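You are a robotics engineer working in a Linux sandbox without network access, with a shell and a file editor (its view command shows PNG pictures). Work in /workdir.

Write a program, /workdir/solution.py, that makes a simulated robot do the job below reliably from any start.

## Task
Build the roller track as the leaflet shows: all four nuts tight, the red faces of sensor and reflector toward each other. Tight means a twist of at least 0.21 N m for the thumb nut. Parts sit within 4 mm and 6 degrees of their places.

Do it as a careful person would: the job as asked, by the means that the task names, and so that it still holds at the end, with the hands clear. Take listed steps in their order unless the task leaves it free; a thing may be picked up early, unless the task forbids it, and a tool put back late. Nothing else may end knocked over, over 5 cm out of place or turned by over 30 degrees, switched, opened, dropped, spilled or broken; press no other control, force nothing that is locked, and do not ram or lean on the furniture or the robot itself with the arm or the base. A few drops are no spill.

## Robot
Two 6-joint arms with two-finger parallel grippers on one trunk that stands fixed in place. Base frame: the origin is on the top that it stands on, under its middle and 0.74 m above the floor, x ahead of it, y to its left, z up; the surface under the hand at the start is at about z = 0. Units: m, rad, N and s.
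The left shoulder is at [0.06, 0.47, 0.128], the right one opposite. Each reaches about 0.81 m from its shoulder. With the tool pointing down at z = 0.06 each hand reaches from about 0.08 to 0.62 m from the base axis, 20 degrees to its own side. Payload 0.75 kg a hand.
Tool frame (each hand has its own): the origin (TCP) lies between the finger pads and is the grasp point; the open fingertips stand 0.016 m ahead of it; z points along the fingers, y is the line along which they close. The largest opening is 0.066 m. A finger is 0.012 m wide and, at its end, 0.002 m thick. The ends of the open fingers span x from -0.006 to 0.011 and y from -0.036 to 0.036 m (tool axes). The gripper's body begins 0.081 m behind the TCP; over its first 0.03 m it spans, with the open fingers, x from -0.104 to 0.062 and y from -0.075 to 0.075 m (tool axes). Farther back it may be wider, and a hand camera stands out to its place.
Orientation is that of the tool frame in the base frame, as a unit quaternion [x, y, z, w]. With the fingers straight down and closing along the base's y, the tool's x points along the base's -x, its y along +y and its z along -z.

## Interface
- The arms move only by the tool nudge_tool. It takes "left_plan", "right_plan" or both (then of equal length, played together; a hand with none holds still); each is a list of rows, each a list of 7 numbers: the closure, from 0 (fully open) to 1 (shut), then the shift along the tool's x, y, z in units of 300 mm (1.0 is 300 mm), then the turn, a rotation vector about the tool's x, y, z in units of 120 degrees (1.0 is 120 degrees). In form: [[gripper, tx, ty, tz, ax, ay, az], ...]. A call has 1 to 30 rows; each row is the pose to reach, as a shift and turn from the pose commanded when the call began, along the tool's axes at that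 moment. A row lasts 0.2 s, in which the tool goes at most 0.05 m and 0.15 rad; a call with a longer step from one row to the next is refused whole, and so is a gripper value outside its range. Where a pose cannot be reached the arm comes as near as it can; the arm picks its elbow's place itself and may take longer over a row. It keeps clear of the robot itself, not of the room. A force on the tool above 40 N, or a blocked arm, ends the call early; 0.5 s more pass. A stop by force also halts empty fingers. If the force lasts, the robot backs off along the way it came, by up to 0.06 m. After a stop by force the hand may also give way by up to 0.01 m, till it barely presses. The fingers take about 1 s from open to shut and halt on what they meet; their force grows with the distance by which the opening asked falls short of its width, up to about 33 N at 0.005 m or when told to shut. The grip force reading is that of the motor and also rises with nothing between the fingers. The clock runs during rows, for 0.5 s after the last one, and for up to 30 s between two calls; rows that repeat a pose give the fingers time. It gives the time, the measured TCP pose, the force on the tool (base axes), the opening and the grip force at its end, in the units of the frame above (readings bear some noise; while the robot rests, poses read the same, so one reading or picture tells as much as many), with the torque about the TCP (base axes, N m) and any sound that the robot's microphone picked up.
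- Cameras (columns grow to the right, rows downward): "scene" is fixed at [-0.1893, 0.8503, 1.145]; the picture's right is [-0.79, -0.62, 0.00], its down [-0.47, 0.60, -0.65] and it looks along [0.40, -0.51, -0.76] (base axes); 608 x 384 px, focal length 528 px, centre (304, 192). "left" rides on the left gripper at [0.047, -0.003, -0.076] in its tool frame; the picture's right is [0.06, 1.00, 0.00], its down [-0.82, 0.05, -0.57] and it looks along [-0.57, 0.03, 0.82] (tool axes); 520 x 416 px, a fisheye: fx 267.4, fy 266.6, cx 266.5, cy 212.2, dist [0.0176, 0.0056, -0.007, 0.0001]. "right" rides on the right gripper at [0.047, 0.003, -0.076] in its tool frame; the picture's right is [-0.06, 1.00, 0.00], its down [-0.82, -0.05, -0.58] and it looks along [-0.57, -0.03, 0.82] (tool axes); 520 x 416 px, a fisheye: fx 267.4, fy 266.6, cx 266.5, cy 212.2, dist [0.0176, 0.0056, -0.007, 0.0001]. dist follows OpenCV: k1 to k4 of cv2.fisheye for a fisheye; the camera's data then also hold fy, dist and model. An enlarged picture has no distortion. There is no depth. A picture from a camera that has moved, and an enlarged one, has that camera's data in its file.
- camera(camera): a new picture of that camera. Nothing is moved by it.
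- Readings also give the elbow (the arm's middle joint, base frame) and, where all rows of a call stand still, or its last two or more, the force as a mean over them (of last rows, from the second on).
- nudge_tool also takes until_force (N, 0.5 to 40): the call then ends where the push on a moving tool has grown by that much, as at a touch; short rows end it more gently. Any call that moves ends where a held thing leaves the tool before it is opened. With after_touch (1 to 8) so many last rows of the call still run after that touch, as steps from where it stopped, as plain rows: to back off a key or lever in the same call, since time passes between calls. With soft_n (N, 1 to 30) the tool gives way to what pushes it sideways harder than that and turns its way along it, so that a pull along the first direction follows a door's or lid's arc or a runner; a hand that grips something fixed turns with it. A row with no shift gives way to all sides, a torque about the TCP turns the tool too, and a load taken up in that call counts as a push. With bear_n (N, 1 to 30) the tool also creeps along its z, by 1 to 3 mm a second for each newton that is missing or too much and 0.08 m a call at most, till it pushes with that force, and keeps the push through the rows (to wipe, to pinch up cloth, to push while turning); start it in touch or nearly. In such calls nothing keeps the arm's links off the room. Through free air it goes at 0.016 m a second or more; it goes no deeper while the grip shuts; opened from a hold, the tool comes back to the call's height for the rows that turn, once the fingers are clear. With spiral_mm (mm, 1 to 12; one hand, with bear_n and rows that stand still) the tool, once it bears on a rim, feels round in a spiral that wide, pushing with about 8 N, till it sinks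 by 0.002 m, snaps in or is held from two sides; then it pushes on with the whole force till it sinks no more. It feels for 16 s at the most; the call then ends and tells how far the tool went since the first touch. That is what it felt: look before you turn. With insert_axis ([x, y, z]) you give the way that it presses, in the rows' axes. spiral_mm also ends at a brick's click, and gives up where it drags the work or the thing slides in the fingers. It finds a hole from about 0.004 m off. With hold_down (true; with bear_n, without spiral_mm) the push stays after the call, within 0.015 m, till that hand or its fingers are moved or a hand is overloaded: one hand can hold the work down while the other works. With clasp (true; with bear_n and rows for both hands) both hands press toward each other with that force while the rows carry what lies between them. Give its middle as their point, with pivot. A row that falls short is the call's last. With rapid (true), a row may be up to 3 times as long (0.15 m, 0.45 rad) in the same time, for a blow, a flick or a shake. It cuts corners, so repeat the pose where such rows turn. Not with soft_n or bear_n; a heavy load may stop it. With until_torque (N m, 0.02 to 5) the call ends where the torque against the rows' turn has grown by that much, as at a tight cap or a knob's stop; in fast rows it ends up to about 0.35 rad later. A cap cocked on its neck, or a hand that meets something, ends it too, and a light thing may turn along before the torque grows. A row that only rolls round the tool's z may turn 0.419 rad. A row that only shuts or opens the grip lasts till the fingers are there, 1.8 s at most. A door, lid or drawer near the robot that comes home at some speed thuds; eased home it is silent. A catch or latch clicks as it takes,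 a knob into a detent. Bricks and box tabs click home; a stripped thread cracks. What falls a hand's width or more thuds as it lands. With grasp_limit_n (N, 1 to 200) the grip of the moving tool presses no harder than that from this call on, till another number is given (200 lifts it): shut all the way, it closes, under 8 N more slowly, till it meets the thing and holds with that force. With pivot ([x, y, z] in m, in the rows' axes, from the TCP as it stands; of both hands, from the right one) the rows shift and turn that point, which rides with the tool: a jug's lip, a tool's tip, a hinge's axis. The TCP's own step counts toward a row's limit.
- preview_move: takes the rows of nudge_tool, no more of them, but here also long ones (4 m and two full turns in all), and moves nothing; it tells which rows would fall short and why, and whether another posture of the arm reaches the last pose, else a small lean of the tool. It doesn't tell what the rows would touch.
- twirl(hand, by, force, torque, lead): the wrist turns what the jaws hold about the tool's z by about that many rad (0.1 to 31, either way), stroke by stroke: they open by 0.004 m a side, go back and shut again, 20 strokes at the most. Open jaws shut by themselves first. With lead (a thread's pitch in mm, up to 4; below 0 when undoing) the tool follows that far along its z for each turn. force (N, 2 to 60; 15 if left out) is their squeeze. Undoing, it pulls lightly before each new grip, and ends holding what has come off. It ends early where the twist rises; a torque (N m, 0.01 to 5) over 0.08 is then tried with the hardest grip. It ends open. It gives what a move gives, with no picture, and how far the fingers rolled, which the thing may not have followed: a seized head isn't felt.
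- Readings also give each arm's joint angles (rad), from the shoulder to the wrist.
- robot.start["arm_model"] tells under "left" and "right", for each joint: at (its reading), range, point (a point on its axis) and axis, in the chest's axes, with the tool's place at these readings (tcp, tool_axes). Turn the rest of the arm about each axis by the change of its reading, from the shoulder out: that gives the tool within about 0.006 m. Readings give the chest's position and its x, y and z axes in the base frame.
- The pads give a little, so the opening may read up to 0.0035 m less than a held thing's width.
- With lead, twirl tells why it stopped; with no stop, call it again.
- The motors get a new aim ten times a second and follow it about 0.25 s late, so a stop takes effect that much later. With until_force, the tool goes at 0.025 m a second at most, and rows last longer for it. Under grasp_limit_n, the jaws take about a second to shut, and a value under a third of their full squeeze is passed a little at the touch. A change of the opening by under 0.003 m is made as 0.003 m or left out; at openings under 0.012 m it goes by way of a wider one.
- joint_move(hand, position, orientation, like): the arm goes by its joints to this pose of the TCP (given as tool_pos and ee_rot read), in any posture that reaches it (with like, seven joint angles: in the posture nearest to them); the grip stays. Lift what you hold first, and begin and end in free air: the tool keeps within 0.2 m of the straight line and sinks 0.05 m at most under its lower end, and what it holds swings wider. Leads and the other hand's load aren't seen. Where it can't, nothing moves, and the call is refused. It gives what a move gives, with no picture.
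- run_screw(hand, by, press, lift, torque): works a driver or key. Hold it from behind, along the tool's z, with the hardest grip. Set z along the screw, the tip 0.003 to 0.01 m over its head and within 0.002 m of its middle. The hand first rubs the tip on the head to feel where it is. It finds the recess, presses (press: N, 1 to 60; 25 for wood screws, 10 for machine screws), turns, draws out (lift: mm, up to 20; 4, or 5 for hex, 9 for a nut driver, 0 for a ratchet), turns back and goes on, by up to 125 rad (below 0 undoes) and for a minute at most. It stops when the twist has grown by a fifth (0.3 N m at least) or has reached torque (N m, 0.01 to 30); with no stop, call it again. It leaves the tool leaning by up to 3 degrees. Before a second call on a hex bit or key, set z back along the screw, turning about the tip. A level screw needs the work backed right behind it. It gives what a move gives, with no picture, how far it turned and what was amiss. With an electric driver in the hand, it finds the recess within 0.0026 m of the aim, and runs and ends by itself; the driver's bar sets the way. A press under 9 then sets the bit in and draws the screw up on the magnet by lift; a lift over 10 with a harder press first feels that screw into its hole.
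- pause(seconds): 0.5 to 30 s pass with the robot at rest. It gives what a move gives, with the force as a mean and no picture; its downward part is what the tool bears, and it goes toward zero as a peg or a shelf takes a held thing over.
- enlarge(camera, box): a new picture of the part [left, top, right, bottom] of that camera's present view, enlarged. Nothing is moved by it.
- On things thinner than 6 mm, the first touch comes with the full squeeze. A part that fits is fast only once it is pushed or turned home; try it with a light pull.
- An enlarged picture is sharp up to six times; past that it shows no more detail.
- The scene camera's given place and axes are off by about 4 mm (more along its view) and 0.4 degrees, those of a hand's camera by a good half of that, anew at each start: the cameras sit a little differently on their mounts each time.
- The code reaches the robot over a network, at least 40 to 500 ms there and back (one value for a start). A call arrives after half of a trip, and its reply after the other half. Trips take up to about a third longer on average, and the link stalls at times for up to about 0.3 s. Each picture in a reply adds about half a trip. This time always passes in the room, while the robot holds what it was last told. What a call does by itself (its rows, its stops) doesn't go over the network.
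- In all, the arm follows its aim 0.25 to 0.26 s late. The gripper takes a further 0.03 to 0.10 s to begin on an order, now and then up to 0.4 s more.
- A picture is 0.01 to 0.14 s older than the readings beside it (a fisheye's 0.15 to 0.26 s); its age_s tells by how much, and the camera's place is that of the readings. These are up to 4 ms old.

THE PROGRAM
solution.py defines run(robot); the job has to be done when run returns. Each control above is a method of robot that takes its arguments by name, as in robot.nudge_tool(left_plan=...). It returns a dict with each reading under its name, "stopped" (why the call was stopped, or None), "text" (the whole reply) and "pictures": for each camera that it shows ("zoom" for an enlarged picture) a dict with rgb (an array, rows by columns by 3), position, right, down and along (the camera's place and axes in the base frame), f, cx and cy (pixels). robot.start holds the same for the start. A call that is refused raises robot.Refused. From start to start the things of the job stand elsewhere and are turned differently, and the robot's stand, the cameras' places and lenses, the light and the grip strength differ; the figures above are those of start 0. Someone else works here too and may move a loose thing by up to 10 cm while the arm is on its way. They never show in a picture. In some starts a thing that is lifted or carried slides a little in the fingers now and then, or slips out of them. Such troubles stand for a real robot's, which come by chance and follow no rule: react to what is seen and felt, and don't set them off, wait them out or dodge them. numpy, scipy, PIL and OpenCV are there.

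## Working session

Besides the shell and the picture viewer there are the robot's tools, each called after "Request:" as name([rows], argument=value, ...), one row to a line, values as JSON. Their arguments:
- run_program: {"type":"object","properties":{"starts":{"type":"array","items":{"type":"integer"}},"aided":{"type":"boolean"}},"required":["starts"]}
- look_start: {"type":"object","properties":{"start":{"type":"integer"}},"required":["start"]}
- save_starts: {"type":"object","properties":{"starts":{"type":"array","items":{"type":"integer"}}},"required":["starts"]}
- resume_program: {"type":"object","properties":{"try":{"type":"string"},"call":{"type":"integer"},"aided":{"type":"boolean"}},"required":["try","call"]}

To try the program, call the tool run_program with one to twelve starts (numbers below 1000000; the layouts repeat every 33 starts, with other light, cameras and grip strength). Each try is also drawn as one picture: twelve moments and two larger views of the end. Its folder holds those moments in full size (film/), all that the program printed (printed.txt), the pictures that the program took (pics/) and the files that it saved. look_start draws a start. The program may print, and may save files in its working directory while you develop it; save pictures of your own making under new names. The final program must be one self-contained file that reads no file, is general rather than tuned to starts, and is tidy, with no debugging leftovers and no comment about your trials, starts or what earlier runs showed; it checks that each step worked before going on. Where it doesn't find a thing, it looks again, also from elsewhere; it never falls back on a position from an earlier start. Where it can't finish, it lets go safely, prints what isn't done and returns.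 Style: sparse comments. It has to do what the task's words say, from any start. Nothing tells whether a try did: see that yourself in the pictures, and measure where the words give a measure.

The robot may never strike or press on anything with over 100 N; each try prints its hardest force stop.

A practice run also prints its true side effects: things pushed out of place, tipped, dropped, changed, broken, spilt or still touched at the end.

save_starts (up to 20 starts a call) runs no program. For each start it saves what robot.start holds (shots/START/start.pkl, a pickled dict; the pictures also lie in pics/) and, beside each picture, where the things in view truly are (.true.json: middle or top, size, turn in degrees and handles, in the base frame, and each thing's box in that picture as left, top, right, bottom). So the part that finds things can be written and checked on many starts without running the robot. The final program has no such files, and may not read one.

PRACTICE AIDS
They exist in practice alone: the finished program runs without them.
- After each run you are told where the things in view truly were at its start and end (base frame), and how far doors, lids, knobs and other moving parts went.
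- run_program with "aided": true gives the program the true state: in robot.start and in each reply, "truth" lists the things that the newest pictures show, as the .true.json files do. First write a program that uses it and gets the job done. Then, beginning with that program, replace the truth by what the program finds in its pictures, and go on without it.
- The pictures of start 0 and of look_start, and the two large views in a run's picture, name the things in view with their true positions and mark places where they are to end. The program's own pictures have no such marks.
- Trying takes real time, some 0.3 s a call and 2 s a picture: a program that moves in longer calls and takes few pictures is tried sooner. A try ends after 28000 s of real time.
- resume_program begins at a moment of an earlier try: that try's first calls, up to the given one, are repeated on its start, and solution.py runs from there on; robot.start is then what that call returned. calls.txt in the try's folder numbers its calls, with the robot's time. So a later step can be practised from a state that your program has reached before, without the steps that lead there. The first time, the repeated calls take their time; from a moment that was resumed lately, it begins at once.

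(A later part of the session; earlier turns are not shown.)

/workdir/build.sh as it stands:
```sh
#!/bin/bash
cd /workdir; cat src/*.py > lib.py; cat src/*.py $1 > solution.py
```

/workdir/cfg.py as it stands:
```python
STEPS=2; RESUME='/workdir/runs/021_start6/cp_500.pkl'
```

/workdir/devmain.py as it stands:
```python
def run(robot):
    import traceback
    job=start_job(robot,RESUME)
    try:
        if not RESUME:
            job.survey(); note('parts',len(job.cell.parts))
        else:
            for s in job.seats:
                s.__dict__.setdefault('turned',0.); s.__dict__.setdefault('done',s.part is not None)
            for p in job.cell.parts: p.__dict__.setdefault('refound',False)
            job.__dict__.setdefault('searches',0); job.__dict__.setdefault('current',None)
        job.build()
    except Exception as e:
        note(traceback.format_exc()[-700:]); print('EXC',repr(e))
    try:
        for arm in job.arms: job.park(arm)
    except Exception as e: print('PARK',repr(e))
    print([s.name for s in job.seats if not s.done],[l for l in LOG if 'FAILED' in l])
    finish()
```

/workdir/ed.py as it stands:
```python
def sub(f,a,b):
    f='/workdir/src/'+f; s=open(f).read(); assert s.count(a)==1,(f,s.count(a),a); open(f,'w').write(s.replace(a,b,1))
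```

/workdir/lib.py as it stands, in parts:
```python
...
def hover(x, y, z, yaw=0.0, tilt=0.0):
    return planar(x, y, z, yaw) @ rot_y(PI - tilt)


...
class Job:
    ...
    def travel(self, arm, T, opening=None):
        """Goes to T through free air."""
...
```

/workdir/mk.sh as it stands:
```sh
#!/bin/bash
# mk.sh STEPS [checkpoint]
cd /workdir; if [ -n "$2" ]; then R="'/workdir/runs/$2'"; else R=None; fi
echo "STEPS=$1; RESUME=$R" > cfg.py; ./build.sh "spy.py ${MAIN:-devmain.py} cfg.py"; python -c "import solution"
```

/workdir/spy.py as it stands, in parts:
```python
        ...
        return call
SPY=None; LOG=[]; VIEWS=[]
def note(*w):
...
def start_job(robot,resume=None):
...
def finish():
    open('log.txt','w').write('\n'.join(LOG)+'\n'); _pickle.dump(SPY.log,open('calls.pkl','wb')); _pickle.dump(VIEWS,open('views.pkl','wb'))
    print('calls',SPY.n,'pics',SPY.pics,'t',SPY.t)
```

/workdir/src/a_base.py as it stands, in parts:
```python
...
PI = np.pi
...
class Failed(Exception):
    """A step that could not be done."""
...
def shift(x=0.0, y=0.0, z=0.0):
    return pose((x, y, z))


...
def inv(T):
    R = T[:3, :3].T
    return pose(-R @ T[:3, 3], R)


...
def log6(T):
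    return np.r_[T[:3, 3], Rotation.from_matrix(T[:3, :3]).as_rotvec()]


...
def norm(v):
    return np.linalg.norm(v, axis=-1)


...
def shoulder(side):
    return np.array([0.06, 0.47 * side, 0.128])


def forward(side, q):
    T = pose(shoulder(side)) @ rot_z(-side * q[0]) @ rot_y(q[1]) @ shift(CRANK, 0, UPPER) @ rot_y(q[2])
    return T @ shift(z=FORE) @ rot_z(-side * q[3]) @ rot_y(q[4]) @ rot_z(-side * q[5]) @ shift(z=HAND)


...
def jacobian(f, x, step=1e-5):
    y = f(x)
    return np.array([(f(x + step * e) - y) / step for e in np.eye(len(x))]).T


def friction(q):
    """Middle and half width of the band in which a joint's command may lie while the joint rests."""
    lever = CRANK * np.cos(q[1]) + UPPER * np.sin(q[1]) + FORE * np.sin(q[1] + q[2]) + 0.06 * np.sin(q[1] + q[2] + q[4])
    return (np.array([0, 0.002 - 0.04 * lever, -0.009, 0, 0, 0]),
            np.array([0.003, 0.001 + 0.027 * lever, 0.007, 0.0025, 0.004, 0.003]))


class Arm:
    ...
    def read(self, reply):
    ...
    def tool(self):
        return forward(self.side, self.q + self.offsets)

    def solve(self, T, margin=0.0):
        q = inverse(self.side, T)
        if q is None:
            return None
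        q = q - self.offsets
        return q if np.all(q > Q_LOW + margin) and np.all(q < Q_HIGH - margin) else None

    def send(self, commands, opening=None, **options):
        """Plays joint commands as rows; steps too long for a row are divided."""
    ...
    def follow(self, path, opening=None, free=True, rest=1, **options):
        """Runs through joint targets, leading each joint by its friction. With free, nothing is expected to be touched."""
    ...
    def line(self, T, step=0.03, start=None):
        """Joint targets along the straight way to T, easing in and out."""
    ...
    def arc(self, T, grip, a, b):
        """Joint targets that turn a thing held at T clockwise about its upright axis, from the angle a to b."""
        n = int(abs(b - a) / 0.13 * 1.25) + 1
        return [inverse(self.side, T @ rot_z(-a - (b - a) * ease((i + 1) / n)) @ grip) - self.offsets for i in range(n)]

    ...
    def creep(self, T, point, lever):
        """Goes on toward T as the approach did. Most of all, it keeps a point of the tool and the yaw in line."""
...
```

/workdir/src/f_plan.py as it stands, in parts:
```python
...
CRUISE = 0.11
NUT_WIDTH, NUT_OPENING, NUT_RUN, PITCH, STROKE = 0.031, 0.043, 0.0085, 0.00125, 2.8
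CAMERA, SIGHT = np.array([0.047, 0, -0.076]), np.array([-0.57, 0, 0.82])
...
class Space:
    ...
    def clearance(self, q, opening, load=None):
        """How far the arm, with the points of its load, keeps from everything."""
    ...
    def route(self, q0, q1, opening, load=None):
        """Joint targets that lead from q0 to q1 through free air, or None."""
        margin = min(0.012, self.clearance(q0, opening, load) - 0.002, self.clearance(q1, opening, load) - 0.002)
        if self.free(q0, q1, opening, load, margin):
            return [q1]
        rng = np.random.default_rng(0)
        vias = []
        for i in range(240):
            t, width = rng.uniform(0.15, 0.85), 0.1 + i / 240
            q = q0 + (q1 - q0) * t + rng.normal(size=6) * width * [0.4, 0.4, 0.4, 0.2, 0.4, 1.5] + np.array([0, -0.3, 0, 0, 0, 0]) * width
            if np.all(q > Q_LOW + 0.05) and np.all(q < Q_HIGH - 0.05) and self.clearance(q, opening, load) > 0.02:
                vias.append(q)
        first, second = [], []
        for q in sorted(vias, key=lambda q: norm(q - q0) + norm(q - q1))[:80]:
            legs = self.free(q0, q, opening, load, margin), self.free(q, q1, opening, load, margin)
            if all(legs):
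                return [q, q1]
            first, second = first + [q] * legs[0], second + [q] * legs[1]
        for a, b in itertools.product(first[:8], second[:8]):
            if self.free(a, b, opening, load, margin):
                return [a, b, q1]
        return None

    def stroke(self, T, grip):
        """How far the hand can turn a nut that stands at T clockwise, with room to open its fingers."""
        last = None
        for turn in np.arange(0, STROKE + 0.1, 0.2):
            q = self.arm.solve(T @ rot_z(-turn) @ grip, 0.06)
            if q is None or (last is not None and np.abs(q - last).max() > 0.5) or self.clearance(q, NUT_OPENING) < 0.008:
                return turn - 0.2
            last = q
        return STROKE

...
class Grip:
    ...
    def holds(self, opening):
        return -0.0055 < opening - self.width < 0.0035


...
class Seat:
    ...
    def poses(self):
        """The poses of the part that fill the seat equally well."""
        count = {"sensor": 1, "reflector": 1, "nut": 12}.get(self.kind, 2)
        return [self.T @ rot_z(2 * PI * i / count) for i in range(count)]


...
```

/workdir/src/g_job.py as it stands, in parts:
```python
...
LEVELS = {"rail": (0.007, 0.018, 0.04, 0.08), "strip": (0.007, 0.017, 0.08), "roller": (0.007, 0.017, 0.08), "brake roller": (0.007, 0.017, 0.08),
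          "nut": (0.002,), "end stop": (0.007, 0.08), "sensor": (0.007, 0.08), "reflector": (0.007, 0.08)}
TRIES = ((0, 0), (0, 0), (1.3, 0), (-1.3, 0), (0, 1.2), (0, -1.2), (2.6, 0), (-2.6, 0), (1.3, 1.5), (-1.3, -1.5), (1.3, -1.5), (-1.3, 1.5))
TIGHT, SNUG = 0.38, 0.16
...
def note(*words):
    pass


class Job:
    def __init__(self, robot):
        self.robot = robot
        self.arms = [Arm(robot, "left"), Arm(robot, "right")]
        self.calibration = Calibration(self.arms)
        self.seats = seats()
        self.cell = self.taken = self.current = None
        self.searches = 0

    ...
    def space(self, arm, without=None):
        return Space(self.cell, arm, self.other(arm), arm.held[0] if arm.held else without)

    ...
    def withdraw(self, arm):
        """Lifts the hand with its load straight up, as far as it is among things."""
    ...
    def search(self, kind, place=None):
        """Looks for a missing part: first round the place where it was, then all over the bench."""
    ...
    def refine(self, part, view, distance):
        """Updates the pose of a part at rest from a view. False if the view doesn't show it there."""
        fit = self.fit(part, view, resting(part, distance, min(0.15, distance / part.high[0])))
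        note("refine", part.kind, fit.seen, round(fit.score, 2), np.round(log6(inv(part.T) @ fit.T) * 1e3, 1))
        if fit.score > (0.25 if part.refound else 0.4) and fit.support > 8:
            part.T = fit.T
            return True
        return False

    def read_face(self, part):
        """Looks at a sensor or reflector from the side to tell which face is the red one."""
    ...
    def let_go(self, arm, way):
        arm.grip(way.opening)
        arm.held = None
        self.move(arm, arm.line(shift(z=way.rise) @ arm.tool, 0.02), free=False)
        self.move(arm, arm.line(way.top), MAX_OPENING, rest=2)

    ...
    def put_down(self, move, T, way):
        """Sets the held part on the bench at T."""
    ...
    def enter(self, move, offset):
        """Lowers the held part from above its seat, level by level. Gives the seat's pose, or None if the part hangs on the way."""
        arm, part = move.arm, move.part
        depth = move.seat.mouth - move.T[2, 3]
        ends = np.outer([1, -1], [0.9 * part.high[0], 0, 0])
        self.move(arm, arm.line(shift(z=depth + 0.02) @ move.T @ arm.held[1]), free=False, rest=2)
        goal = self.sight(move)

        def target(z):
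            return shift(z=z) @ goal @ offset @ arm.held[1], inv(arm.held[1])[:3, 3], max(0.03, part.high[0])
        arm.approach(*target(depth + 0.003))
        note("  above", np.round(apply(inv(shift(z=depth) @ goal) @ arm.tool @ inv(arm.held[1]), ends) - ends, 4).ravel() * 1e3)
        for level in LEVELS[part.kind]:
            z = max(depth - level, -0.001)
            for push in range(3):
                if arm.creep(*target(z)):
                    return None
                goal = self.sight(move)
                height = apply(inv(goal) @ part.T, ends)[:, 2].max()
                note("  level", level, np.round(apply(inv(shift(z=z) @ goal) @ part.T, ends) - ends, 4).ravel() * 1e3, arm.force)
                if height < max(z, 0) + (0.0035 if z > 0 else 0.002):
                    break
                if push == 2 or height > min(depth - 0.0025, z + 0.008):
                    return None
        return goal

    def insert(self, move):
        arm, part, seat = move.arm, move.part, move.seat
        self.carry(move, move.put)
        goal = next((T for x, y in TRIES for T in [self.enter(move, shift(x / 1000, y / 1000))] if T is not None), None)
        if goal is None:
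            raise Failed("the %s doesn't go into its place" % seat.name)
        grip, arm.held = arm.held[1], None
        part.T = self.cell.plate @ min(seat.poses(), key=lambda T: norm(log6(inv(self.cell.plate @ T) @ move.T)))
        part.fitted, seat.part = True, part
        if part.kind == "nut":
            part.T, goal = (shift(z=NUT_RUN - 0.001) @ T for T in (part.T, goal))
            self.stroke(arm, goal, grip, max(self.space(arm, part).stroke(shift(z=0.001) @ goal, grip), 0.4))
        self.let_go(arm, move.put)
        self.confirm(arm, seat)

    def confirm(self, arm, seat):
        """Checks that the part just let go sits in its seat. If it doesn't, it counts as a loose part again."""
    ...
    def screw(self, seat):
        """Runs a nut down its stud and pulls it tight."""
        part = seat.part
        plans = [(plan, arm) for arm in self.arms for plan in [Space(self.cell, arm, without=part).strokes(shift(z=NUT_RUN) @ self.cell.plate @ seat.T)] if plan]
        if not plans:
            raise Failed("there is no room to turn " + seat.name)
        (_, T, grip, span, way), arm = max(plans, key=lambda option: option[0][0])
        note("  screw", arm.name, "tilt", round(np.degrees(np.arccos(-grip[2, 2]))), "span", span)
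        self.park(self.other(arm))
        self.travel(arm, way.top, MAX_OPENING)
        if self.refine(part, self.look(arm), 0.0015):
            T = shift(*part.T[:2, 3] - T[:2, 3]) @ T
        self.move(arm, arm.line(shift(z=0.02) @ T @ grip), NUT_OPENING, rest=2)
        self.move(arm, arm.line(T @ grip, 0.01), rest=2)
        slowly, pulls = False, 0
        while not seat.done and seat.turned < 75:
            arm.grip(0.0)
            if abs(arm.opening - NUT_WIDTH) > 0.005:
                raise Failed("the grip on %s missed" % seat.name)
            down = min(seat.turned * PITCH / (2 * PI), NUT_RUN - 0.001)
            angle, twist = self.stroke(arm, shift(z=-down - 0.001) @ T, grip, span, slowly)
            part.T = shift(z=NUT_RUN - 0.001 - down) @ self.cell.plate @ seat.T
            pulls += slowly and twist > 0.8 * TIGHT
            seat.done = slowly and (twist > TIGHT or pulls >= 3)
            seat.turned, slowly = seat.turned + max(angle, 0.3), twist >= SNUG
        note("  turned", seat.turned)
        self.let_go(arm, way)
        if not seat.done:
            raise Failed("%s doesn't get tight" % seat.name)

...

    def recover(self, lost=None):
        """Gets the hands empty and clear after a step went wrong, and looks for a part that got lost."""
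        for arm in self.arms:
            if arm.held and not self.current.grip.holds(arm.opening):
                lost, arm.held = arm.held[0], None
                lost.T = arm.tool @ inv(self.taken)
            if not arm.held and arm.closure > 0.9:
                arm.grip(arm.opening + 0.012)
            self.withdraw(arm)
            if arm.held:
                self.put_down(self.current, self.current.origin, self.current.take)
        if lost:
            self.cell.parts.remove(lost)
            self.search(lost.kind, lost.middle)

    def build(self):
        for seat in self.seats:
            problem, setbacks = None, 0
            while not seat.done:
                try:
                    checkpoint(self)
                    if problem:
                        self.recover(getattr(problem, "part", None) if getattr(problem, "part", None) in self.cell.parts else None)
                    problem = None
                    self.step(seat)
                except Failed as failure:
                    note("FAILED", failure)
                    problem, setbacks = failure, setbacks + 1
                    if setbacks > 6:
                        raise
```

```bash
cd /workdir
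python - <<'E'
from ed import sub
sub('g_job.py','"nut": (0.002,)','"nut": (0.007,)')
sub('g_job.py','''        goal = next((T for x, y in TRIES for T in [self.enter(move, shift(x / 1000, y / 1000))] if T is not None), None)
        if goal is None:
            raise Failed("the %s doesn't go into its place" % seat.name)
        grip, arm.held = arm.held[1], None
        part.T = self.cell.plate @ min(seat.poses(), key=lambda T: norm(log6(inv(self.cell.plate @ T) @ move.T)))
        part.fitted, seat.part = True, part
        if part.kind == "nut":
            part.T, goal = (shift(z=NUT_RUN - 0.001) @ T for T in (part.T, goal))
            self.stroke(arm, goal, grip, max(self.space(arm, part).stroke(shift(z=0.001) @ goal, grip), 0.4))
        self.let_go(arm, move.put)
        self.confirm(arm, seat)
''','''        if not any(self.enter(move, shift(x / 1000, y / 1000)) for x, y in TRIES):
            raise Failed("the %s doesn't go into its place" % seat.name)
        self.occupy(move)
        self.let_go(arm, move.put)
        self.confirm(arm, seat)

    def occupy(self, move):
        part, seat = move.part, move.seat
        part.T = self.cell.plate @ min(seat.poses(), key=lambda T: norm(log6(inv(self.cell.plate @ T) @ move.T)))
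        part.T = shift(z=NUT_RUN * (part.kind == "nut")) @ part.T
        part.fitted, seat.part = True, part

    def catch_thread(self, arm, T):
        """Gives the nut on the stud's tip a first turn. True if it then stands a light pull."""
        grip = arm.held[1]
        self.move(arm, arm.arc(shift(z=-0.001) @ T, grip, 0, max(min(self.space(arm).stroke(T, grip), 2.0), 0.4)), free=False)
        before = arm.tool
        self.move(arm, arm.line(shift(z=0.008) @ before, 0.004), free=False)
        note("  pull up", np.round((arm.tool - before)[:3, 3] * 1e3, 1), arm.force)
        return arm.tool[2, 3] - before[2, 3] < 0.004
''')
sub('g_job.py','''level by level. Gives the seat's pose, or None if the part hangs on the way."""''','''level by level. False if it hangs on the way."""''')
sub('g_job.py','''                if arm.creep(*target(z)):
                    return None''','''                if arm.creep(*target(z)):
                    return False''')
sub('g_job.py','''                    return None
        return goal
''','''                    return False
        return part.kind != "nut" or self.catch_thread(arm, shift(z=NUT_RUN) @ goal)
''')
sub('f_plan.py','0.031, 0.043, 0.0085, 0.00125','0.031, 0.043, 0.007, 0.00125')
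sub('f_plan.py','self.clearance(q, NUT_OPENING) < 0.008','self.clearance(q, NUT_OPENING) < 0.007')
sub('g_job.py','''        slowly, pulls = False, 0
        while not seat.done and seat.turned < 75:
''','''        slowly, pulls = False, 0
        for _ in range(int(130 / span)):
''')
sub('g_job.py','''            down = min(seat.turned * PITCH / (2 * PI), NUT_RUN - 0.001)
            angle, twist = self.stroke(arm, shift(z=-down - 0.001) @ T, grip, span, slowly)
            part.T = shift(z=NUT_RUN - 0.001 - down) @ self.cell.plate @ seat.T
''','''            if seat.turned > 55 and not slowly:  # it spins below its thread: lift it to the thread's start
                seat.turned = 0.0
            down = min(seat.turned * PITCH / (2 * PI), NUT_RUN)
            angle, twist = self.stroke(arm, shift(z=-down) @ T, grip, span, slowly)
            part.T = shift(z=NUT_RUN - down) @ self.cell.plate @ seat.T
''')
sub('g_job.py','''twist >= SNUG
''','''twist >= SNUG
            if seat.done:
                break
''')
sub('g_job.py','''    def recover(self, lost=None):
        """Gets the hands empty and clear after a step went wrong, and looks for a part that got lost."""
        for arm in self.arms:
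            if arm.held and not self.current.grip.holds(arm.opening):
                lost, arm.held = arm.held[0], None
                lost.T = arm.tool @ inv(self.taken)
            if not arm.held and arm.closure > 0.9:
                arm.grip(arm.opening + 0.012)
            self.withdraw(arm)
            if arm.held:
                self.put_down(self.current, self.current.origin, self.current.take)
        if lost:
            self.cell.parts.remove(lost)
            self.search(lost.kind, lost.middle)
''','''    def recover(self):
        """Gets the hands empty and clear after a step went wrong, and looks for a part that got lost."""
        move = self.current
        for arm in self.arms:
            if arm.held and not move.grip.holds(arm.opening):
                move.part.T, arm.held = arm.tool @ inv(arm.held[1]), None
                if move.seat and norm((move.part.T - move.T)[:2, 3]) < 0.01:
                    self.occupy(move)
                else:
                    self.lost = move.part
            if not arm.held and arm.closure > 0.9:
                arm.grip(max(arm.opening, move.grip.width) + 0.012)
            self.withdraw(arm)
            if arm.held:
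                self.put_down(move, move.origin, move.take)
        if self.lost:
            lost, self.lost = self.lost, None
            self.cell.parts.remove(lost)
            self.search(lost.kind, lost.middle)
''')
sub('g_job.py','''                        self.recover(getattr(problem, "part", None) if getattr(problem, "part", None) in self.cell.parts else None)
''','''                        self.recover()
''')
sub('g_job.py','''                    problem, setbacks = failure, setbacks + 1
''','''                    problem, setbacks = failure, setbacks + 1
                    self.lost = getattr(failure, "part", self.lost)
''')
sub('g_job.py','self.cell = self.taken = self.current = None','self.cell = self.taken = self.current = self.lost = None')
s=open('devmain.py').read().replace("job.__dict__.setdefault('current',None)","job.__dict__.setdefault('current',None); job.__dict__.setdefault('lost',None)"); open('devmain.py','w').write(s)
s=open('spy.py').read().replace("print('calls',SPY.n,'pics',SPY.pics,'t',SPY.t)","print('calls',SPY.n,'pics',SPY.pics,'t',SPY.t,'real',round(_time.time()-T0),'cpu',round(_time.process_time()))").replace("SPY=None;","T0=_time.time(); SPY=None;"); open('spy.py','w').write(s)
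E
./mk.sh 2 021_start6/cp_500.pkl
```

```text
(no output)
```

Request:
resume_program(try="021_start6", call=500, aided=true)

```text
start 6: the program ran to its end; ended at 2525 s after 800 calls; force stops 0; side effects: none; picture: runs/026_start6/film.png
truly, at the start (base frame, m): slotted rail middle [0.354, 0.154, 0.02], turned 0.0 degrees; guide strip middle [0.402, 0.242, 0.008], turned 1.0 degrees; slotted rail middle [0.444, 0.203, 0.02], turned -179.0 degrees; guide strip middle [0.372, 0.287, 0.008], turned -1.0 degrees; plain roller middle [0.3, -0.452, 0.024], turned -93.0 degrees; plain roller middle [0.232, -0.615, 0.014], turned 82.0 degrees; plain roller middle [0.595, -0.376, 0.014], turned -87.0 degrees; brake roller middle [0.305, -0.356, 0.024], turned -93.0 degrees; plain roller middle [0.302, -0.404, 0.024], turned -93.0 degrees; light sensor middle [0.497, 0.369, 0.038], turned -102.0 degrees; reflector middle [0.403, 0.379, 0.038], turned -139.0 degrees; end stop middle [0.316, 0.357, 0.031], turned 71.0 degrees; thumb nut middle [0.607, -0.469, 0.009], turned -127.0 degrees; thumb nut middle [0.477, -0.222, 0.009], turned -97.0 degrees; thumb nut middle [0.507, -0.441, 0.009], turned -5.0 degrees; roller cradle middle [0.302, -0.404, 0.014], turned -93.0 degrees
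truly, at the end (base frame, m): slotted rail middle [0.262, -0.052, 0.032], turned -90.0 degrees; guide strip middle [0.262, -0.052, 0.06], turned -90.0 degrees; slotted rail middle [0.439, -0.052, 0.032], turned 90.0 degrees; guide strip middle [0.439, -0.052, 0.06], turned 90.0 degrees; plain roller middle [0.35, -0.004, 0.042], turned -90.0 degrees; plain roller middle [0.35, 0.044, 0.042], turned 90.0 degrees; plain roller middle [0.353, -0.147, 0.042], turned -90.0 degrees; brake roller middle [0.352, -0.099, 0.042], turned 90.0 degrees; plain roller middle [0.352, -0.052, 0.042], turned -90.0 degrees; light sensor middle [0.438, -0.23, 0.05], turned -90.0 degrees; reflector middle [0.262, -0.231, 0.05], turned -90.0 degrees; end stop middle [0.35, -0.259, 0.043], turned -90.0 degrees; thumb nut middle [0.262, 0.073, 0.077], turned -50.0 degrees; thumb nut middle [0.262, -0.177, 0.077], turned -168.0 degrees; thumb nut middle [0.438, -0.177, 0.077], turned 75.0 degrees; thumb nut middle [0.438, 0.073, 0.077], turned -13.0 degrees
[] ['532 FAILED the nut has slipped', '794 FAILED the right arm was stopped: stopped in row 3 (right hand): the held thing left the tool; the commanded pose is now the measured one']
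calls 1300 pics 80 t 2525.3 real 1401 cpu 89
```

```bash
cd /workdir; grep -v "in hand\|plate\|refine" runs/026_start6/log.txt | awk '!/stroke 2.[5-8][0-9]* -?0.0/' | cut -c1-150 | head -190
```

```text
500 == left nut -> nut 1 0.8 tilt 8
508 grip [-2.   0.2 -0.4 -1.5 -2.   4.2] [-1.9  0.4  0.  -2.8 -3.3  3.2] 0.0307
518   above [-0.5 -0.1  3.  -0.5 -0.1  3.2]
520   level 0.007 [ 2.2 -1.6  6.5  2.2 -1.5  6.5] [ 7.5 -8.6 11.8]
526   above [-0.3 -1.1  3.2 -0.3 -1.1  3.2]
528   level 0.007 [-1.5 -0.4  4.6 -1.5  0.7  4.8] [ 5.1 -6.6 13.1]
531 ! nudge_tool stopped in row 3 (left hand): the held thing left the tool; the commanded pose is now the measured one
531   above [ 4.5  5.2 27.7  4.5  4.9 27.9]
532 FAILED the nut has slipped
534   screw left tilt 0 span 2.8
544 ! nudge_tool stopped in row 23 (left hand): the torque grew by the amount asked; the commanded pose is now the measured one
544   stroke 2.49 0.16 0.0301 [ 6.7 -7.4  2.1] [-0.2 -0.5  0.1] [(0.083, 43.0)]
569     pull [ 0.  7. 12. 11.  6.  9. 11. 11.  7.  2.  9.  7.  9. 10. 11. 10.  6. 12.  7.  7. 13.  2.  7.]
569   stroke 0.86 0.11 0.0304 [-1.9  0.8 -3.8] [ 1.4  0.3 -1.2] [(0.083, -9.0)]
581 ! nudge_tool stopped in row 3 (left hand): the torque grew by the amount asked; the commanded pose is now the measured one
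581   stroke 0.02 0.16 0.03 [ 12.3 -13.5   7.2] [-0.6 -0.1 -1.1] [(0.082, 31.0)]
606     pull [ 0.  8.  6.  8.  9.  8.  7.  9.  6.  7.  9.  9. 12.  8. 10. 11. 11. 13.  9.  5. 10.  9. 10.]
606   stroke 0.85 0.11 0.03 [-11.1  11.5  -9.6] [ 0.8  0.3 -2.5] [(0.082, -18.0)]
626 ! nudge_tool stopped in row 4 (left hand): the torque grew by the amount asked; the commanded pose is now the measured one
626   stroke 0.04 0.16 0.03 [ 10.5 -10.9   5.7] [-1.1 -0.7  1. ] [(0.08, 59.0)]
651     pull [ 0.  4.  5. 14.  8.  6.  9.  9.  3. 11.  5.  8.  7.  9.  5.  7.  5. 11.  9.  5.  6.  5.  5.]
651   stroke 0.86 0.09 0.0301 [ 1.7 -1.9 -0.6] [-0.1  0.5 -1.7] [(0.08, 12.0)]
659 ! nudge_tool stopped in row 5 (left hand): the torque grew by the amount asked; the commanded pose is now the measured one
659   stroke 0.08 0.16 0.0301 [ 13.1 -15.    6.7] [-0.4  0.1 -1.1] [(0.079, -154.0)]
684     pull [ 0.  7.  7. 10.  9.  7.  6. 10.  9.  6.  9.  5.  5.  4.  7.  5.  8.  1. 10.  7.  6.  8.  4.]
684   stroke 0.86 0.09 0.0301 [ 1.8 -2.2 -0.4] [-0.5  0.6 -1.6] [(0.079, 160.0)]
688 ! nudge_tool stopped in row 4 (left hand): the torque grew by the amount asked; the commanded pose is now the measured one
688   stroke 0.06 0.16 0.0304 [ 12.7 -13.6   7.2] [ 0.9  1.3 -1.3] [(0.079, 157.0)]
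713     pull [ 0.  6.  9.  9. 10.  8. 10.  8. 10. 16.  8.  6.  5. 11.  9.  7.  7. 10.  5.  8.  9.  6.  7.]
713   stroke 0.85 0.1 0.0301 [-10.5  11.7 -11.7] [-0.9  0.3 -2.3] [(0.079, 106.0)]
721 ! nudge_tool stopped in row 3 (left hand): the torque grew by the amount asked; the commanded pose is now the measured one
721   stroke 0.01 0.16 0.0301 [ 12.6 -12.3   6.7] [0.3 0.7 0.3] [(0.078, -56.0)]
746     pull [ 0. 10.  6.  9.  5.  8.  9.  8.  8.  7.  7.  8.  6.  7.  8.  8.  6.  8.  8.  5. 10. 10.  8.]
746   stroke 0.86 0.1 0.03 [-13.9  17.2  -9.4] [-0.7  0.6 -3. ] [(0.078, -106.0)]
754 ! nudge_tool stopped in row 18 (left hand): the torque grew by the amount asked; the commanded pose is now the measured one
754   stroke 1.75 0.16 0.03 [-0.7  1.1  0.7] [0.2 0.1 1.9] [(0.077, -7.0)]
768     pull [ 0. 22. 16. 15.  9. 26. 31. 29. 36. 36. 39. 44.]
768   stroke 0.35 0.39 0.0301 [-1.2  1.  -3.8] [ 2.7  1.9 -2.1] [(0.077, -13.0)]
770   turned 39.187745266979405
773 == right nut -> nut 2 0.0 tilt 0
781 grip [-0.5  1.6  1.4 -2.1  4.9  0.1] [-0.4  2.   1.7 -3.2  4.8  0.3] 0.0307
791   above [-0.2  1.2  3.9 -0.2  1.2  3.9]
793   level 0.007 [-1.  -0.   4.7 -1.  -0.1  4.8] [-2.3 -2.7 11.6]
794 ! nudge_tool stopped in row 3 (right hand): the held thing left the tool; the commanded pose is now the measured one
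794 FAILED the right arm was stopped: stopped in row 3 (right hand): the held thing left the tool; the commanded pose is now the measured one
795   screw right tilt 0 span 2.8
837   stroke 2.8 0.1 0.0307 [11.2  8.6 -0.6] [-1.1 -1.3 -0.7] [(0.079, -69.0)]
853 ! nudge_tool stopped in row 15 (right hand): the torque grew by the amount asked; the commanded pose is now the measured one
853   stroke 1.48 0.16 0.03 [3.5 3.1 2.7] [-0.4  0.1  1.1] [(0.077, 87.0)]
875     pull [ 0. 24. 22. 29. 31. 40. 34. 38. 29. 32. 22. 23. 18. 17. 15. 11. 24. 30. 40. 45.]
875   stroke 0.68 0.4 0.03 [ 0.7 -0.7  1.7] [ 1.6 -0.1 -2.3] [(0.077, 75.0)]
877   turned 38.49035863549609
880 == right nut -> nut 3 2.3 tilt 16
887 grip [ 0.6  1.8  0.2 -2.5  0.1 -4.6] [ 0.9  1.6  0.6  0.7  1.1 -2.6] 0.0307
897   above [ 0.  -0.1  1.4  0.  -0.1  1.3]
899   level 0.007 [ 1.6 -0.6  3.8  1.9  0.7  7.6] [ 6.5 12.9  9.6]
905   above [ 1.6 -0.6  4.6  1.6 -0.7  4.5]
907   level 0.007 [ 2.5 -1.3  6.9  2.5 -1.4  6.5] [-0.5 -0.5  4.7]
913   above [1.2 0.8 4.2 1.2 0.7 4. ]
915   level 0.007 [3.  0.2 6.5 3.  0.2 6.1] [ 4.2  8.9 13. ]
921   above [-0.   0.3  3.5 -0.   0.3  3.4]
923   level 0.007 [-0.5 -1.2  3.5 -0.5 -1.1  3.3] [ 3.   6.9 11.6]
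925   pull up [-0.5 -0.6  3.3] [ -2.2  -9.9 -17.3]
929 confirm nut 54 0.85 0.89 False [ 0.2 -1.1  0.4 -0.2 -0.4  2. ]
929   screw left tilt 0 span 2.8
948   stroke 2.8 0.11 0.0304 [  8.2 -16.6  -3.6] [0.5 0.  0.2] [(0.082, -8.0)]
972 ! nudge_tool stopped in row 16 (left hand): the torque grew by the amount asked; the commanded pose is now the measured one
972   stroke 1.65 0.16 0.0301 [-3.2  8.2 -3.4] [1.5 0.3 1.1] [(0.079, -178.0)]
997     pull [ 0.  8.  8.  8.  4.  6.  8.  8.  9.  4.  9.  9.  2.  4.  5.  8.  9.  2. 12.  8. 11.  7. 11.]
997   stroke 0.86 0.09 0.0301 [-2.2  2.  -0.4] [ 0.4 -0.  -3.3] [(0.079, 135.0)]
1009   stroke 2.79 0.11 0.0307 [  6.6 -14.6  -0.8] [-0.5  0.8 -0.4] [(0.077, 18.0)]
1013 ! nudge_tool stopped in row 9 (left hand): the torque grew by the amount asked; the commanded pose is now the measured one
1013   stroke 0.73 0.16 0.0307 [-3.2  7.3 -1.1] [ 1.   1.2 -0.2] [(0.077, -24.0)]
1031     pull [ 0.  8. 12. 14. 12. 17. 22. 23. 21. 31. 30. 37. 34. 38. 41. 42.]
1031   stroke 0.53 0.41 0.0301 [ 0.  -1.5  5. ] [ 0.5 -0.  -1.7] [(0.077, -50.0)]
1033   turned 37.29477785493248
1036 == right nut -> nut 4 2.0 tilt 8
1044 grip [ 1.1 -0.7  1.6  3.6 -0.4  1.1] [ 1.2 -0.7  2.   3.9 -1.9  6.2] 0.0307
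1054   above [0.4 0.1 2.7 0.4 0.1 2.7]
1056   level 0.007 [0.2 0.  3.2 0.2 0.  3.2] [ 1.  -2.4 15.2]
1058   pull up [-0.2  0.3  3. ] [  4.4   4.7 -19.5]
1063 confirm nut 55 0.58 0.67 False [-0.3  0.1  0.2  0.   0.2 67.1]
1063   screw right tilt 0 span 2.8
1117 ! nudge_tool stopped in row 27 (right hand): the torque grew by the amount asked; the commanded pose is now the measured one
1117   stroke 2.76 0.16 0.0304 [2.3 3.9 2.9] [ 0.2 -0.5  0.4] [(0.077, -167.0)]
1124     pull [ 0. 23. 36. 41. 44.]
1124   stroke 0.1 0.41 0.0301 [-2.4 -6.7 -0.2] [ 0.3 -0.4 -1.1] [(0.077, -168.0)]
1126   turned 36.60650070712063
1129 == left end stop -> [ 0.2 -0. ] 2.5 tilt 0
1137 grip [-1.5  0.6 -1.5 -2.  -1.5  2.1] [-2.1  0.7 -0.9 -2.8 -5.7  2.2] 0.0195
1148 == right end stop -> end stop 0.0 tilt 0
1156 grip [-0.  -1.7 -0.5 -1.8  2.2 -1.1] [ 0.4 -1.5  0.5 -1.4  2.5  2. ] 0.0195
1166   above [ 0.7 -1.   2.5  0.7 -0.6  2.5]
1168   level 0.007 [1.4 0.6 6.4 1.4 0.9 7.3] [-1.2  0.7 18.4]
1174   above [-0.   0.7  2.9 -0.   0.7  2.6]
1176   level 0.007 [2.5 1.3 6.9 2.5 0.8 6.9] [ 0.3  0.4 18.3]
1182   above [1.  0.5 3.4 1.  0.5 3. ]
1184   level 0.007 [2.  1.8 6.5 2.1 1.5 6.6] [ 0.5  1.1 17.3]
1190   above [-1.7  1.4  3.4 -1.7  1.1  3.3]
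1192   level 0.007 [-0.3  0.5  0.7 -0.3  0.3  0.5] [-0.1  0.5  3.8]
1194   level 0.08 [-0.9  0.5  1.9 -0.9  0.1  2. ] [1.7 1.  9.4]
1198 confirm end stop 72 1.0 1.0 False [-0.6  0.4  0.3  0.  -0.2  2.8]
1198 == left sensor -> [ 0.2 -0. ] 2.5 tilt 0
1206 grip [ 0.7 -0.8  0.4  1.6  2.7 -1.3] [ 0.9 -0.6  1.2 -1.   2.4 -1.8] 0.0211
1217 == right sensor -> sensor 0.0 tilt 0
1226 grip [ 1.3 -1.3  1.8 -1.1  5.1 -3. ] [ 2.1 -1.2  2.7  0.1  8.4 -2.6] 0.0211
1236   above [-0.9  0.5  0.6 -0.9  0.4  0.7]
1238   level 0.007 [-1.3  0.4  1.6 -1.3  0.3  1.6] [ 1.2 -0.2  3.9]
1240   level 0.08 [-0.9 -0.3  1.6 -0.9 -0.3  1.5] [3.1 0.9 9.1]
1244 confirm sensor 79 0.46 0.43 False [ 1.1 -0.3  0.1 -0.2 -0.2  2.7]
1246 == left reflector -> [ 0.2 -0. ] 2.5 tilt 0
1254 grip [ 0.  -0.6  0.8 -1.7 -4.7 -4.3] [ 0.4 -0.3  2.  -4.7 -2.3 -4.2] 0.0211
1266 == right reflector -> reflector 0.0 tilt 0
1275 grip [ 0.3 -1.8  0.5  1.1 -1.   1.5] [ 0.9 -1.9  1.4  2.7  2.1  3. ] 0.0211
1285   above [ 0.5 -0.4  3.1  0.5 -0.4  2.9]
1287   level 0.007 [-1.3 -0.4 -0.8 -1.3 -0.6 -0.9] [1.  1.7 5. ]
1289   level 0.08 [-0.9 -0.6  3.1 -0.9 -0.5  2.6] [0.6 2.3 7.9]
1291   level 0.08 [-0.5 -0.4  2.9 -0.5 -0.4  2.4] [ 1.5  4.1 14.1]
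1295 confirm reflector 79 0.93 0.92 False [-0.8 -0.7  0.2  0.   0.4  0.4]
```

```bash
cd /workdir
cat > exp8.py <<'E'
def run(robot):
    job=start_job(robot,RESUME); arm=job.arms[1]; rng=np.random.default_rng(1)
    np.set_printoptions(precision=1)
    for T in (hover(.31,-.04,.16,0,.25),hover(.3,-.25,.16,1.),hover(.42,-.06,.14,0,.45)):
        job.travel(arm,shift(z=.02)@T)
        for k in range(5):
            G=shift(*rng.uniform(-.002,.002,2))@T
            arm.follow(arm.line(shift(z=.02)@G),rest=1)
            arm.follow(arm.line(G,.01),rest=2)
            def error(q):
                t=forward(-1,q+arm.offsets); return np.r_[(t-G)[:2,3],log6(t@inv(G))[5]*.125]
            E=[]; lead=np.zeros(3)
            for i in range(8):
                e=error(arm.q); E.append(np.round(e*1e3,1))
                if np.abs(e).max()<.0003: break
                d=-np.linalg.solve(jacobian(error,arm.q)[:,3:],e)
                mid,band=friction(arm.q); slack=(arm.command-arm.q-mid)[3:]
                move=np.abs(d)>.001
                c=arm.command.copy(); c[3:]+=move*(d+np.maximum(band[3:]-slack*np.sign(d),0)*np.sign(d))
                q0=arm.q; arm.send([c]*2); E.append(np.round((arm.q-q0)*1e3).astype(int))
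            q0=arm.q; t0=arm.tool; out=[]
            for i in range(2):
                d=np.array([0,.005/norm((t0[:3,3]-shoulder(-1))[:2]),0,0,0,0]); c=arm.command
                arm.send([c+d*.5,c+d,c+d])
                pred=forward(-1,q0+arm.offsets+[0,arm.q[1]-q0[1],0,0,0,0])
                out+=[np.round((arm.q-q0)*1e3,1),np.round((arm.tool-pred)[:3,3]*1e3,1)]
            note('align',*E); note('  down',*out)
    finish()
E
MAIN=exp8.py ./mk.sh 1 016_start6/cp_55.pkl
```

```text
(no output)
```

Request:
resume_program(try="016_start6", call=55)

```text
start 6: the program ran to its end; ended at 251 s after 146 calls; force stops 0; side effects: none; picture: runs/027_start6/film.png
truly, at the start (base frame, m): slotted rail middle [0.354, 0.154, 0.02], turned 0.0 degrees; guide strip middle [0.402, 0.242, 0.008], turned 1.0 degrees; slotted rail middle [0.444, 0.203, 0.02], turned -179.0 degrees; guide strip middle [0.372, 0.287, 0.008], turned -1.0 degrees; plain roller middle [0.3, -0.452, 0.024], turned -93.0 degrees; plain roller middle [0.232, -0.615, 0.014], turned 82.0 degrees; plain roller middle [0.595, -0.376, 0.014], turned -87.0 degrees; brake roller middle [0.305, -0.356, 0.024], turned -93.0 degrees; plain roller middle [0.302, -0.404, 0.024], turned -93.0 degrees; light sensor middle [0.497, 0.369, 0.038], turned -102.0 degrees; reflector middle [0.403, 0.379, 0.038], turned -139.0 degrees; end stop middle [0.316, 0.357, 0.031], turned 71.0 degrees; thumb nut middle [0.607, -0.469, 0.009], turned -127.0 degrees; thumb nut middle [0.477, -0.222, 0.009], turned -97.0 degrees; thumb nut middle [0.507, -0.441, 0.009], turned -5.0 degrees; roller cradle middle [0.302, -0.404, 0.014], turned -93.0 degrees
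truly, at the end (base frame, m): slotted rail middle [0.354, 0.154, 0.02], turned 0.0 degrees; guide strip middle [0.402, 0.242, 0.008], turned 1.0 degrees; slotted rail middle [0.444, 0.203, 0.02], turned -179.0 degrees; guide strip middle [0.372, 0.287, 0.008], turned -1.0 degrees; plain roller middle [0.3, -0.452, 0.024], turned -93.0 degrees; plain roller middle [0.232, -0.615, 0.014], turned 82.0 degrees; plain roller middle [0.595, -0.376, 0.014], turned -87.0 degrees; brake roller middle [0.305, -0.356, 0.024], turned -93.0 degrees; plain roller middle [0.302, -0.404, 0.024], turned -93.0 degrees; light sensor middle [0.497, 0.369, 0.038], turned -102.0 degrees; reflector middle [0.403, 0.379, 0.038], turned -139.0 degrees; end stop middle [0.316, 0.357, 0.031], turned 71.0 degrees; thumb nut middle [0.607, -0.469, 0.009], turned -127.0 degrees; thumb nut middle [0.477, -0.222, 0.009], turned -97.0 degrees; thumb nut middle [0.529, -0.507, 0.009], turned 78.0 degrees; thumb nut middle [0.507, -0.441, 0.009], turned -5.0 degrees
calls 201 pics 0 t 250.6 real 113 cpu 2
```

```bash
cd /workdir; cat runs/027_start6/log.txt | tr -s ' ' | cut -c1-420
```

```text
67 align [ 0.8 0.3 -0.1] [ 0 0 8 7 -3 -6] [-1.1 0.1 0.7] [ 0 0 1 -4 -7 3] [0.1 0.7 0.6] [ 0 0 0 0 -2 11] [ 0.2 1.1 -0.6] [ 0 1 0 -1 11 -11] [-0.6 -0.9 0.5] [ 1 7 -11 -3 1 3] [0.5 1.2 0.1] [ 0 0 0 -1 6 0] [0.2 0.3 0. ] [0 0 0 0 0 0] [0.2 0.2 0. ]
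67 down [ 0.1 -0.5 6.8 -0.8 0.7 0.8] [-0.6 -1.5 -2.1] [ 0.4 8. 6.7 -1.8 3.4 2.4] [-0.7 -2. -2.1]
71 align [-0.3 -0.1 0.1]
71 down [-1.6 15.3 1.7 -0.2 -2.8 -1.3] [ 0.8 -0.2 -0.5] [-1.6 28.1 1. -2.4 0.8 1.8] [ 1. -0.9 -0.2]
83 align [ 0.7 -0.3 -0.1] [-3 -1 1 7 -2 -3] [ 0.8 -0.4 -0.1] [ 0 -1 6 5 -4 -5] [-0.4 -0.4 0.6] [ 0 0 0 -3 -6 5] [0.8 0.4 0.2] [ 0 0 0 0 -1 2] [ 0.9 0.5 -0. ] [0 0 0 5 6 0] [-0.5 -0.2 -0.1] [ -2 -1 0 1 -3 -12] [ 0.3 -0.2 1.2] [ 0 0 6 0 -10 16] [ 0.4 0.6 -0.4] [ 0 0 0 2 2 -9]
83 down [ 0.1 -0.5 -0. 5.6 0.5 -0.9] [-1.1 0.4 -0.2] [ 0.2 -0.2 1.8 5.3 0.3 -0.8] [-1.2 0. -0.8]
92 align [-0.4 0.2 0.4] [ 0 -1 1 0 0 0] [-0.4 0.1 0.4] [ 0 0 0 -2 0 7] [-0. -0. -0.4] [ 0 -1 1 0 -3 -4] [0.1 0.4 0.2] [ 0 0 3 -3 5 0] [-0.1 -1.3 0. ] [ 0 0 0 4 -7 1] [-0.1 0. 0. ]
92 down [ 0.4 -0.6 1.1 0.2 -3.1 -0.6] [-0.1 0.5 -0.3] [ 0.4 -0.6 2. 1.9 -5.2 1.5] [-0.3 0.8 -0.6]
103 align [-0.7 -0.9 0.3] [ 0 1 1 0 -9 8] [ 0. 0.7 -0.4] [-1 0 5 -1 0 0] [-0.1 -0.6 -0.4] [ 1 1 0 -1 -3 -5] [0. 0.1 0.4] [ 0 1 0 0 -1 7] [ 0.2 0.3 -0.5] [ 0 0 0 -5 0 1] [ 1.1 -0.2 -0.6] [ 0 0 0 3 0 -5] [ 0.5 -0.1 -0.1] [0 0 0 2 0 0] [ 0.1 0. -0.1]
103 down [ 0.1 9.5 -0.5 5.7 5.9 -0.2] [-1.4 -0.5 -0.2] [ 0.6 20.6 -0.5 3.3 4.5 1. ] [-1.1 -0.3 -0.1]
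116 align [ 1.7 1.3 -0.3] [ 4 1 3 -6 8 0] [-0.2 -0.1 0.4] [ 0 0 2 0 0 10] [-0.6 -0.4 -0.9] [ 1 0 2 2 -7 -10] [-0.3 0.7 0.3] [0 0 1 0 0 1] [-0.3 0.5 0.2] [ 0 1 0 -9 0 1] [ 0.9 -0.7 0.3] [ 0 0 0 5 -1 10] [ 0.4 0. -1.2] [ 0 0 0 0 0 -3] [ 0.2 0. -0.8] [ 0 0 0 2 1 -18]
116 down [ 0.5 12.8 0.3 -0.2 2.7 1.3] [-0.5 -0.3 -0.1] [ 0.1 28. -0.2 -0.4 2.4 1.8] [-0.3 -0.3 0.1]
128 align [0.1 1.9 0. ] [ 0 1 3 -6 10 4] [-1.2 -0.6 -0.3] [-1 0 2 -2 -6 -6] [-0.4 -0.7 0.4] [ 0 0 5 3 -6 0] [-0.8 -0.3 0.3] [ 0 0 1 -2 -2 0] [-0.4 -0.6 0.4] [ 0 1 -1 -2 0 9] [-0. -0.6 -0.6] [ 0 -1 0 2 -8 -6] [0.9 0.8 0.1] [ 0 0 0 -1 13 1] [-1. -1.1 0. ] [ 1 0 -1 2 -1 0]
128 down [-0.5 8.1 0.1 -0.7 -4.9 -0.2] [ 0.9 0.4 -0. ] [ 0.1 28.4 -0.1 -0.4 -4.6 3.5] [ 0.7 0.6 -0. ]
138 align [ 1.3 -2.1 0.3] [ 0 2 2 15 -6 -4] [-0.1 0.6 0.3] [0 0 0 0 0 4] [-0.1 0.5 -0.2] [ 0 0 0 -7 9 1] [-0.5 -1.8 -0.2] [ 0 1 0 3 -5 -1] [-0.2 -0.8 -0.2] [ 0 0 0 4 -6 -3] [0. 0.5 0.1] [-2 0 2 0 -1 -3] [ 0.3 -0.2 0.2]
138 down [ 1. 12.7 1.4 -6. 7.6 12.3] [-0.8 -1.9 -0.4] [ 0.2 24.9 1.7 -5.3 7.4 5. ] [-0.8 -2. -0.5]
146 align [-0.6 1.1 0.5] [-2 0 3 0 0 4] [-0.6 0.1 -0.2] [ 3 1 3 -10 -9 4] [ 0.9 -0.1 -0.1] [ 1 0 2 4 0 -8] [-0.2 0.3 0.8] [0 0 0 0 0 8] [-0.2 0.2 -0.2]
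146 down [-0.1 12. 0.1 0.3 1.2 -0.2] [-0.2 -0.2 -0. ] [ 0.1 29.4 0.2 -0. 4.6 -0.1] [-0.7 -0.6 -0. ]
158 align [-0. -0.4 0.1] [ 0 0 1 0 -1 0] [-0.2 -0.6 0.1] [1 2 0 3 0 2] [-0.8 0.1 -0.1] [ 0 1 0 -1 -4 -7] [-0. 0.6 0.8] [ 3 0 0 -9 0 16] [ 0.7 -0.1 -0.6] [ 1 0 1 0 7 -2] [-0.6 -1. -0.3] [ 1 0 0 3 -5 -5] [-0.5 0.3 0.3] [ 0 1 0 -3 -8 5] [ 1.1 0.9 -0.2] [0 0 1 0 2 0]
158 down [ 0.6 12.4 0.2 -5.5 4.9 3.1] [-0.2 -1.3 -0. ] [ 0.6 29.1 0.4 -6.1 7. 3.1] [-0.4 -1.8 -0.1]
171 align [-0.1 -0.8 0.1] [ 0 2 0 0 -6 4] [ 0.3 0.3 -0.1] [ 1 0 1 -1 3 -1] [-0.2 -0.4 -0.1] [ 0 1 3 3 -8 -4] [-0.2 0.8 0.7] [ 0 0 1 -5 0 9] [ 0.4 0.2 -0.3] [0 0 1 0 5 0] [-0.1 -0.8 -0.5] [ 0 1 0 3 1 -4] [-0.5 -0.5 -0.1] [ 0 -1 0 -5 -6 4] [ 0.8 -0.1 -0.2] [0 0 0 2 0 2]
171 down [ 0.2 2.1 6.9 -0.2 -1.7 -4.7] [-0.8 -1. -2.3] [ 0.2 16.1 6.5 1.3 2.1 -5.1] [-1.3 -1.4 -2.4]
183 align [ 2.5 -1. -0.2] [ 0 0 5 14 0 0] [-0.3 -0.8 -0.5] [-1 0 1 3 -4 -9] [-0.3 -0.3 0.6] [ 0 0 0 -2 -5 12] [ 0.5 0.4 -0.5] [ 1 0 1 -1 7 0] [-0.3 -0.8 -0.7] [ 0 0 0 3 -4 -9] [-0.5 0.2 0.4] [-2 0 4 -2 -8 7] [ 0.8 0.1 -0.2] [ 0 1 -1 5 5 -4] [-0.3 -0. -0.1] [ 0 0 0 -2 2 -1]
183 down [ 0.3 9.3 -0.9 -2. -1.2 2.2] [0.4 0.3 0.5] [-0. 15.1 -0.8 -2.3 -2. 1.7] [0.6 0.3 0.5]
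191 align [ 0.2 -1. -0.5] [ -2 2 0 12 -3 -12] [-0.7 0. 0.5] [ 0 2 1 -5 0 6] [-0.1 -0.3 -0. ] [ 0 4 -1 0 0 0] [ 0.2 -0.3 -0.1] [-3 1 -2 11 -1 -5] [ 0.1 -0. -0.1]
191 down [ 0.2 10.1 -2.1 1. -0.2 1.8] [0.1 0.6 0.7] [-0.5 23. -9.2 1. 4.1 2.3] [0.9 0.9 2.9]
196 align [-1. -0.8 -0.6] [ 0 0 3 -7 -9 0] [ 0.3 -0.3 0. ]
196 down [ 0. -1.7 1.9 0.2 -4.9 -6.4] [ 0.1 0.5 -0.5] [ 0.1 -1.3 2.6 0.2 -6.1 -4.2] [ 0.1 0.7 -0.7]
201 align [-0.9 0.1 0.1] [ 0 1 0 -5 -2 3] [-0. 0.2 0.1]
201 down [-0.6 6.8 4.9 0.1 -5.3 2.2] [ 0.1 -0.2 -1.5] [ 1.7 14.5 6.7 -9.8 -5.6 9.2] [ 0.4 -0.5 -1.4]
```

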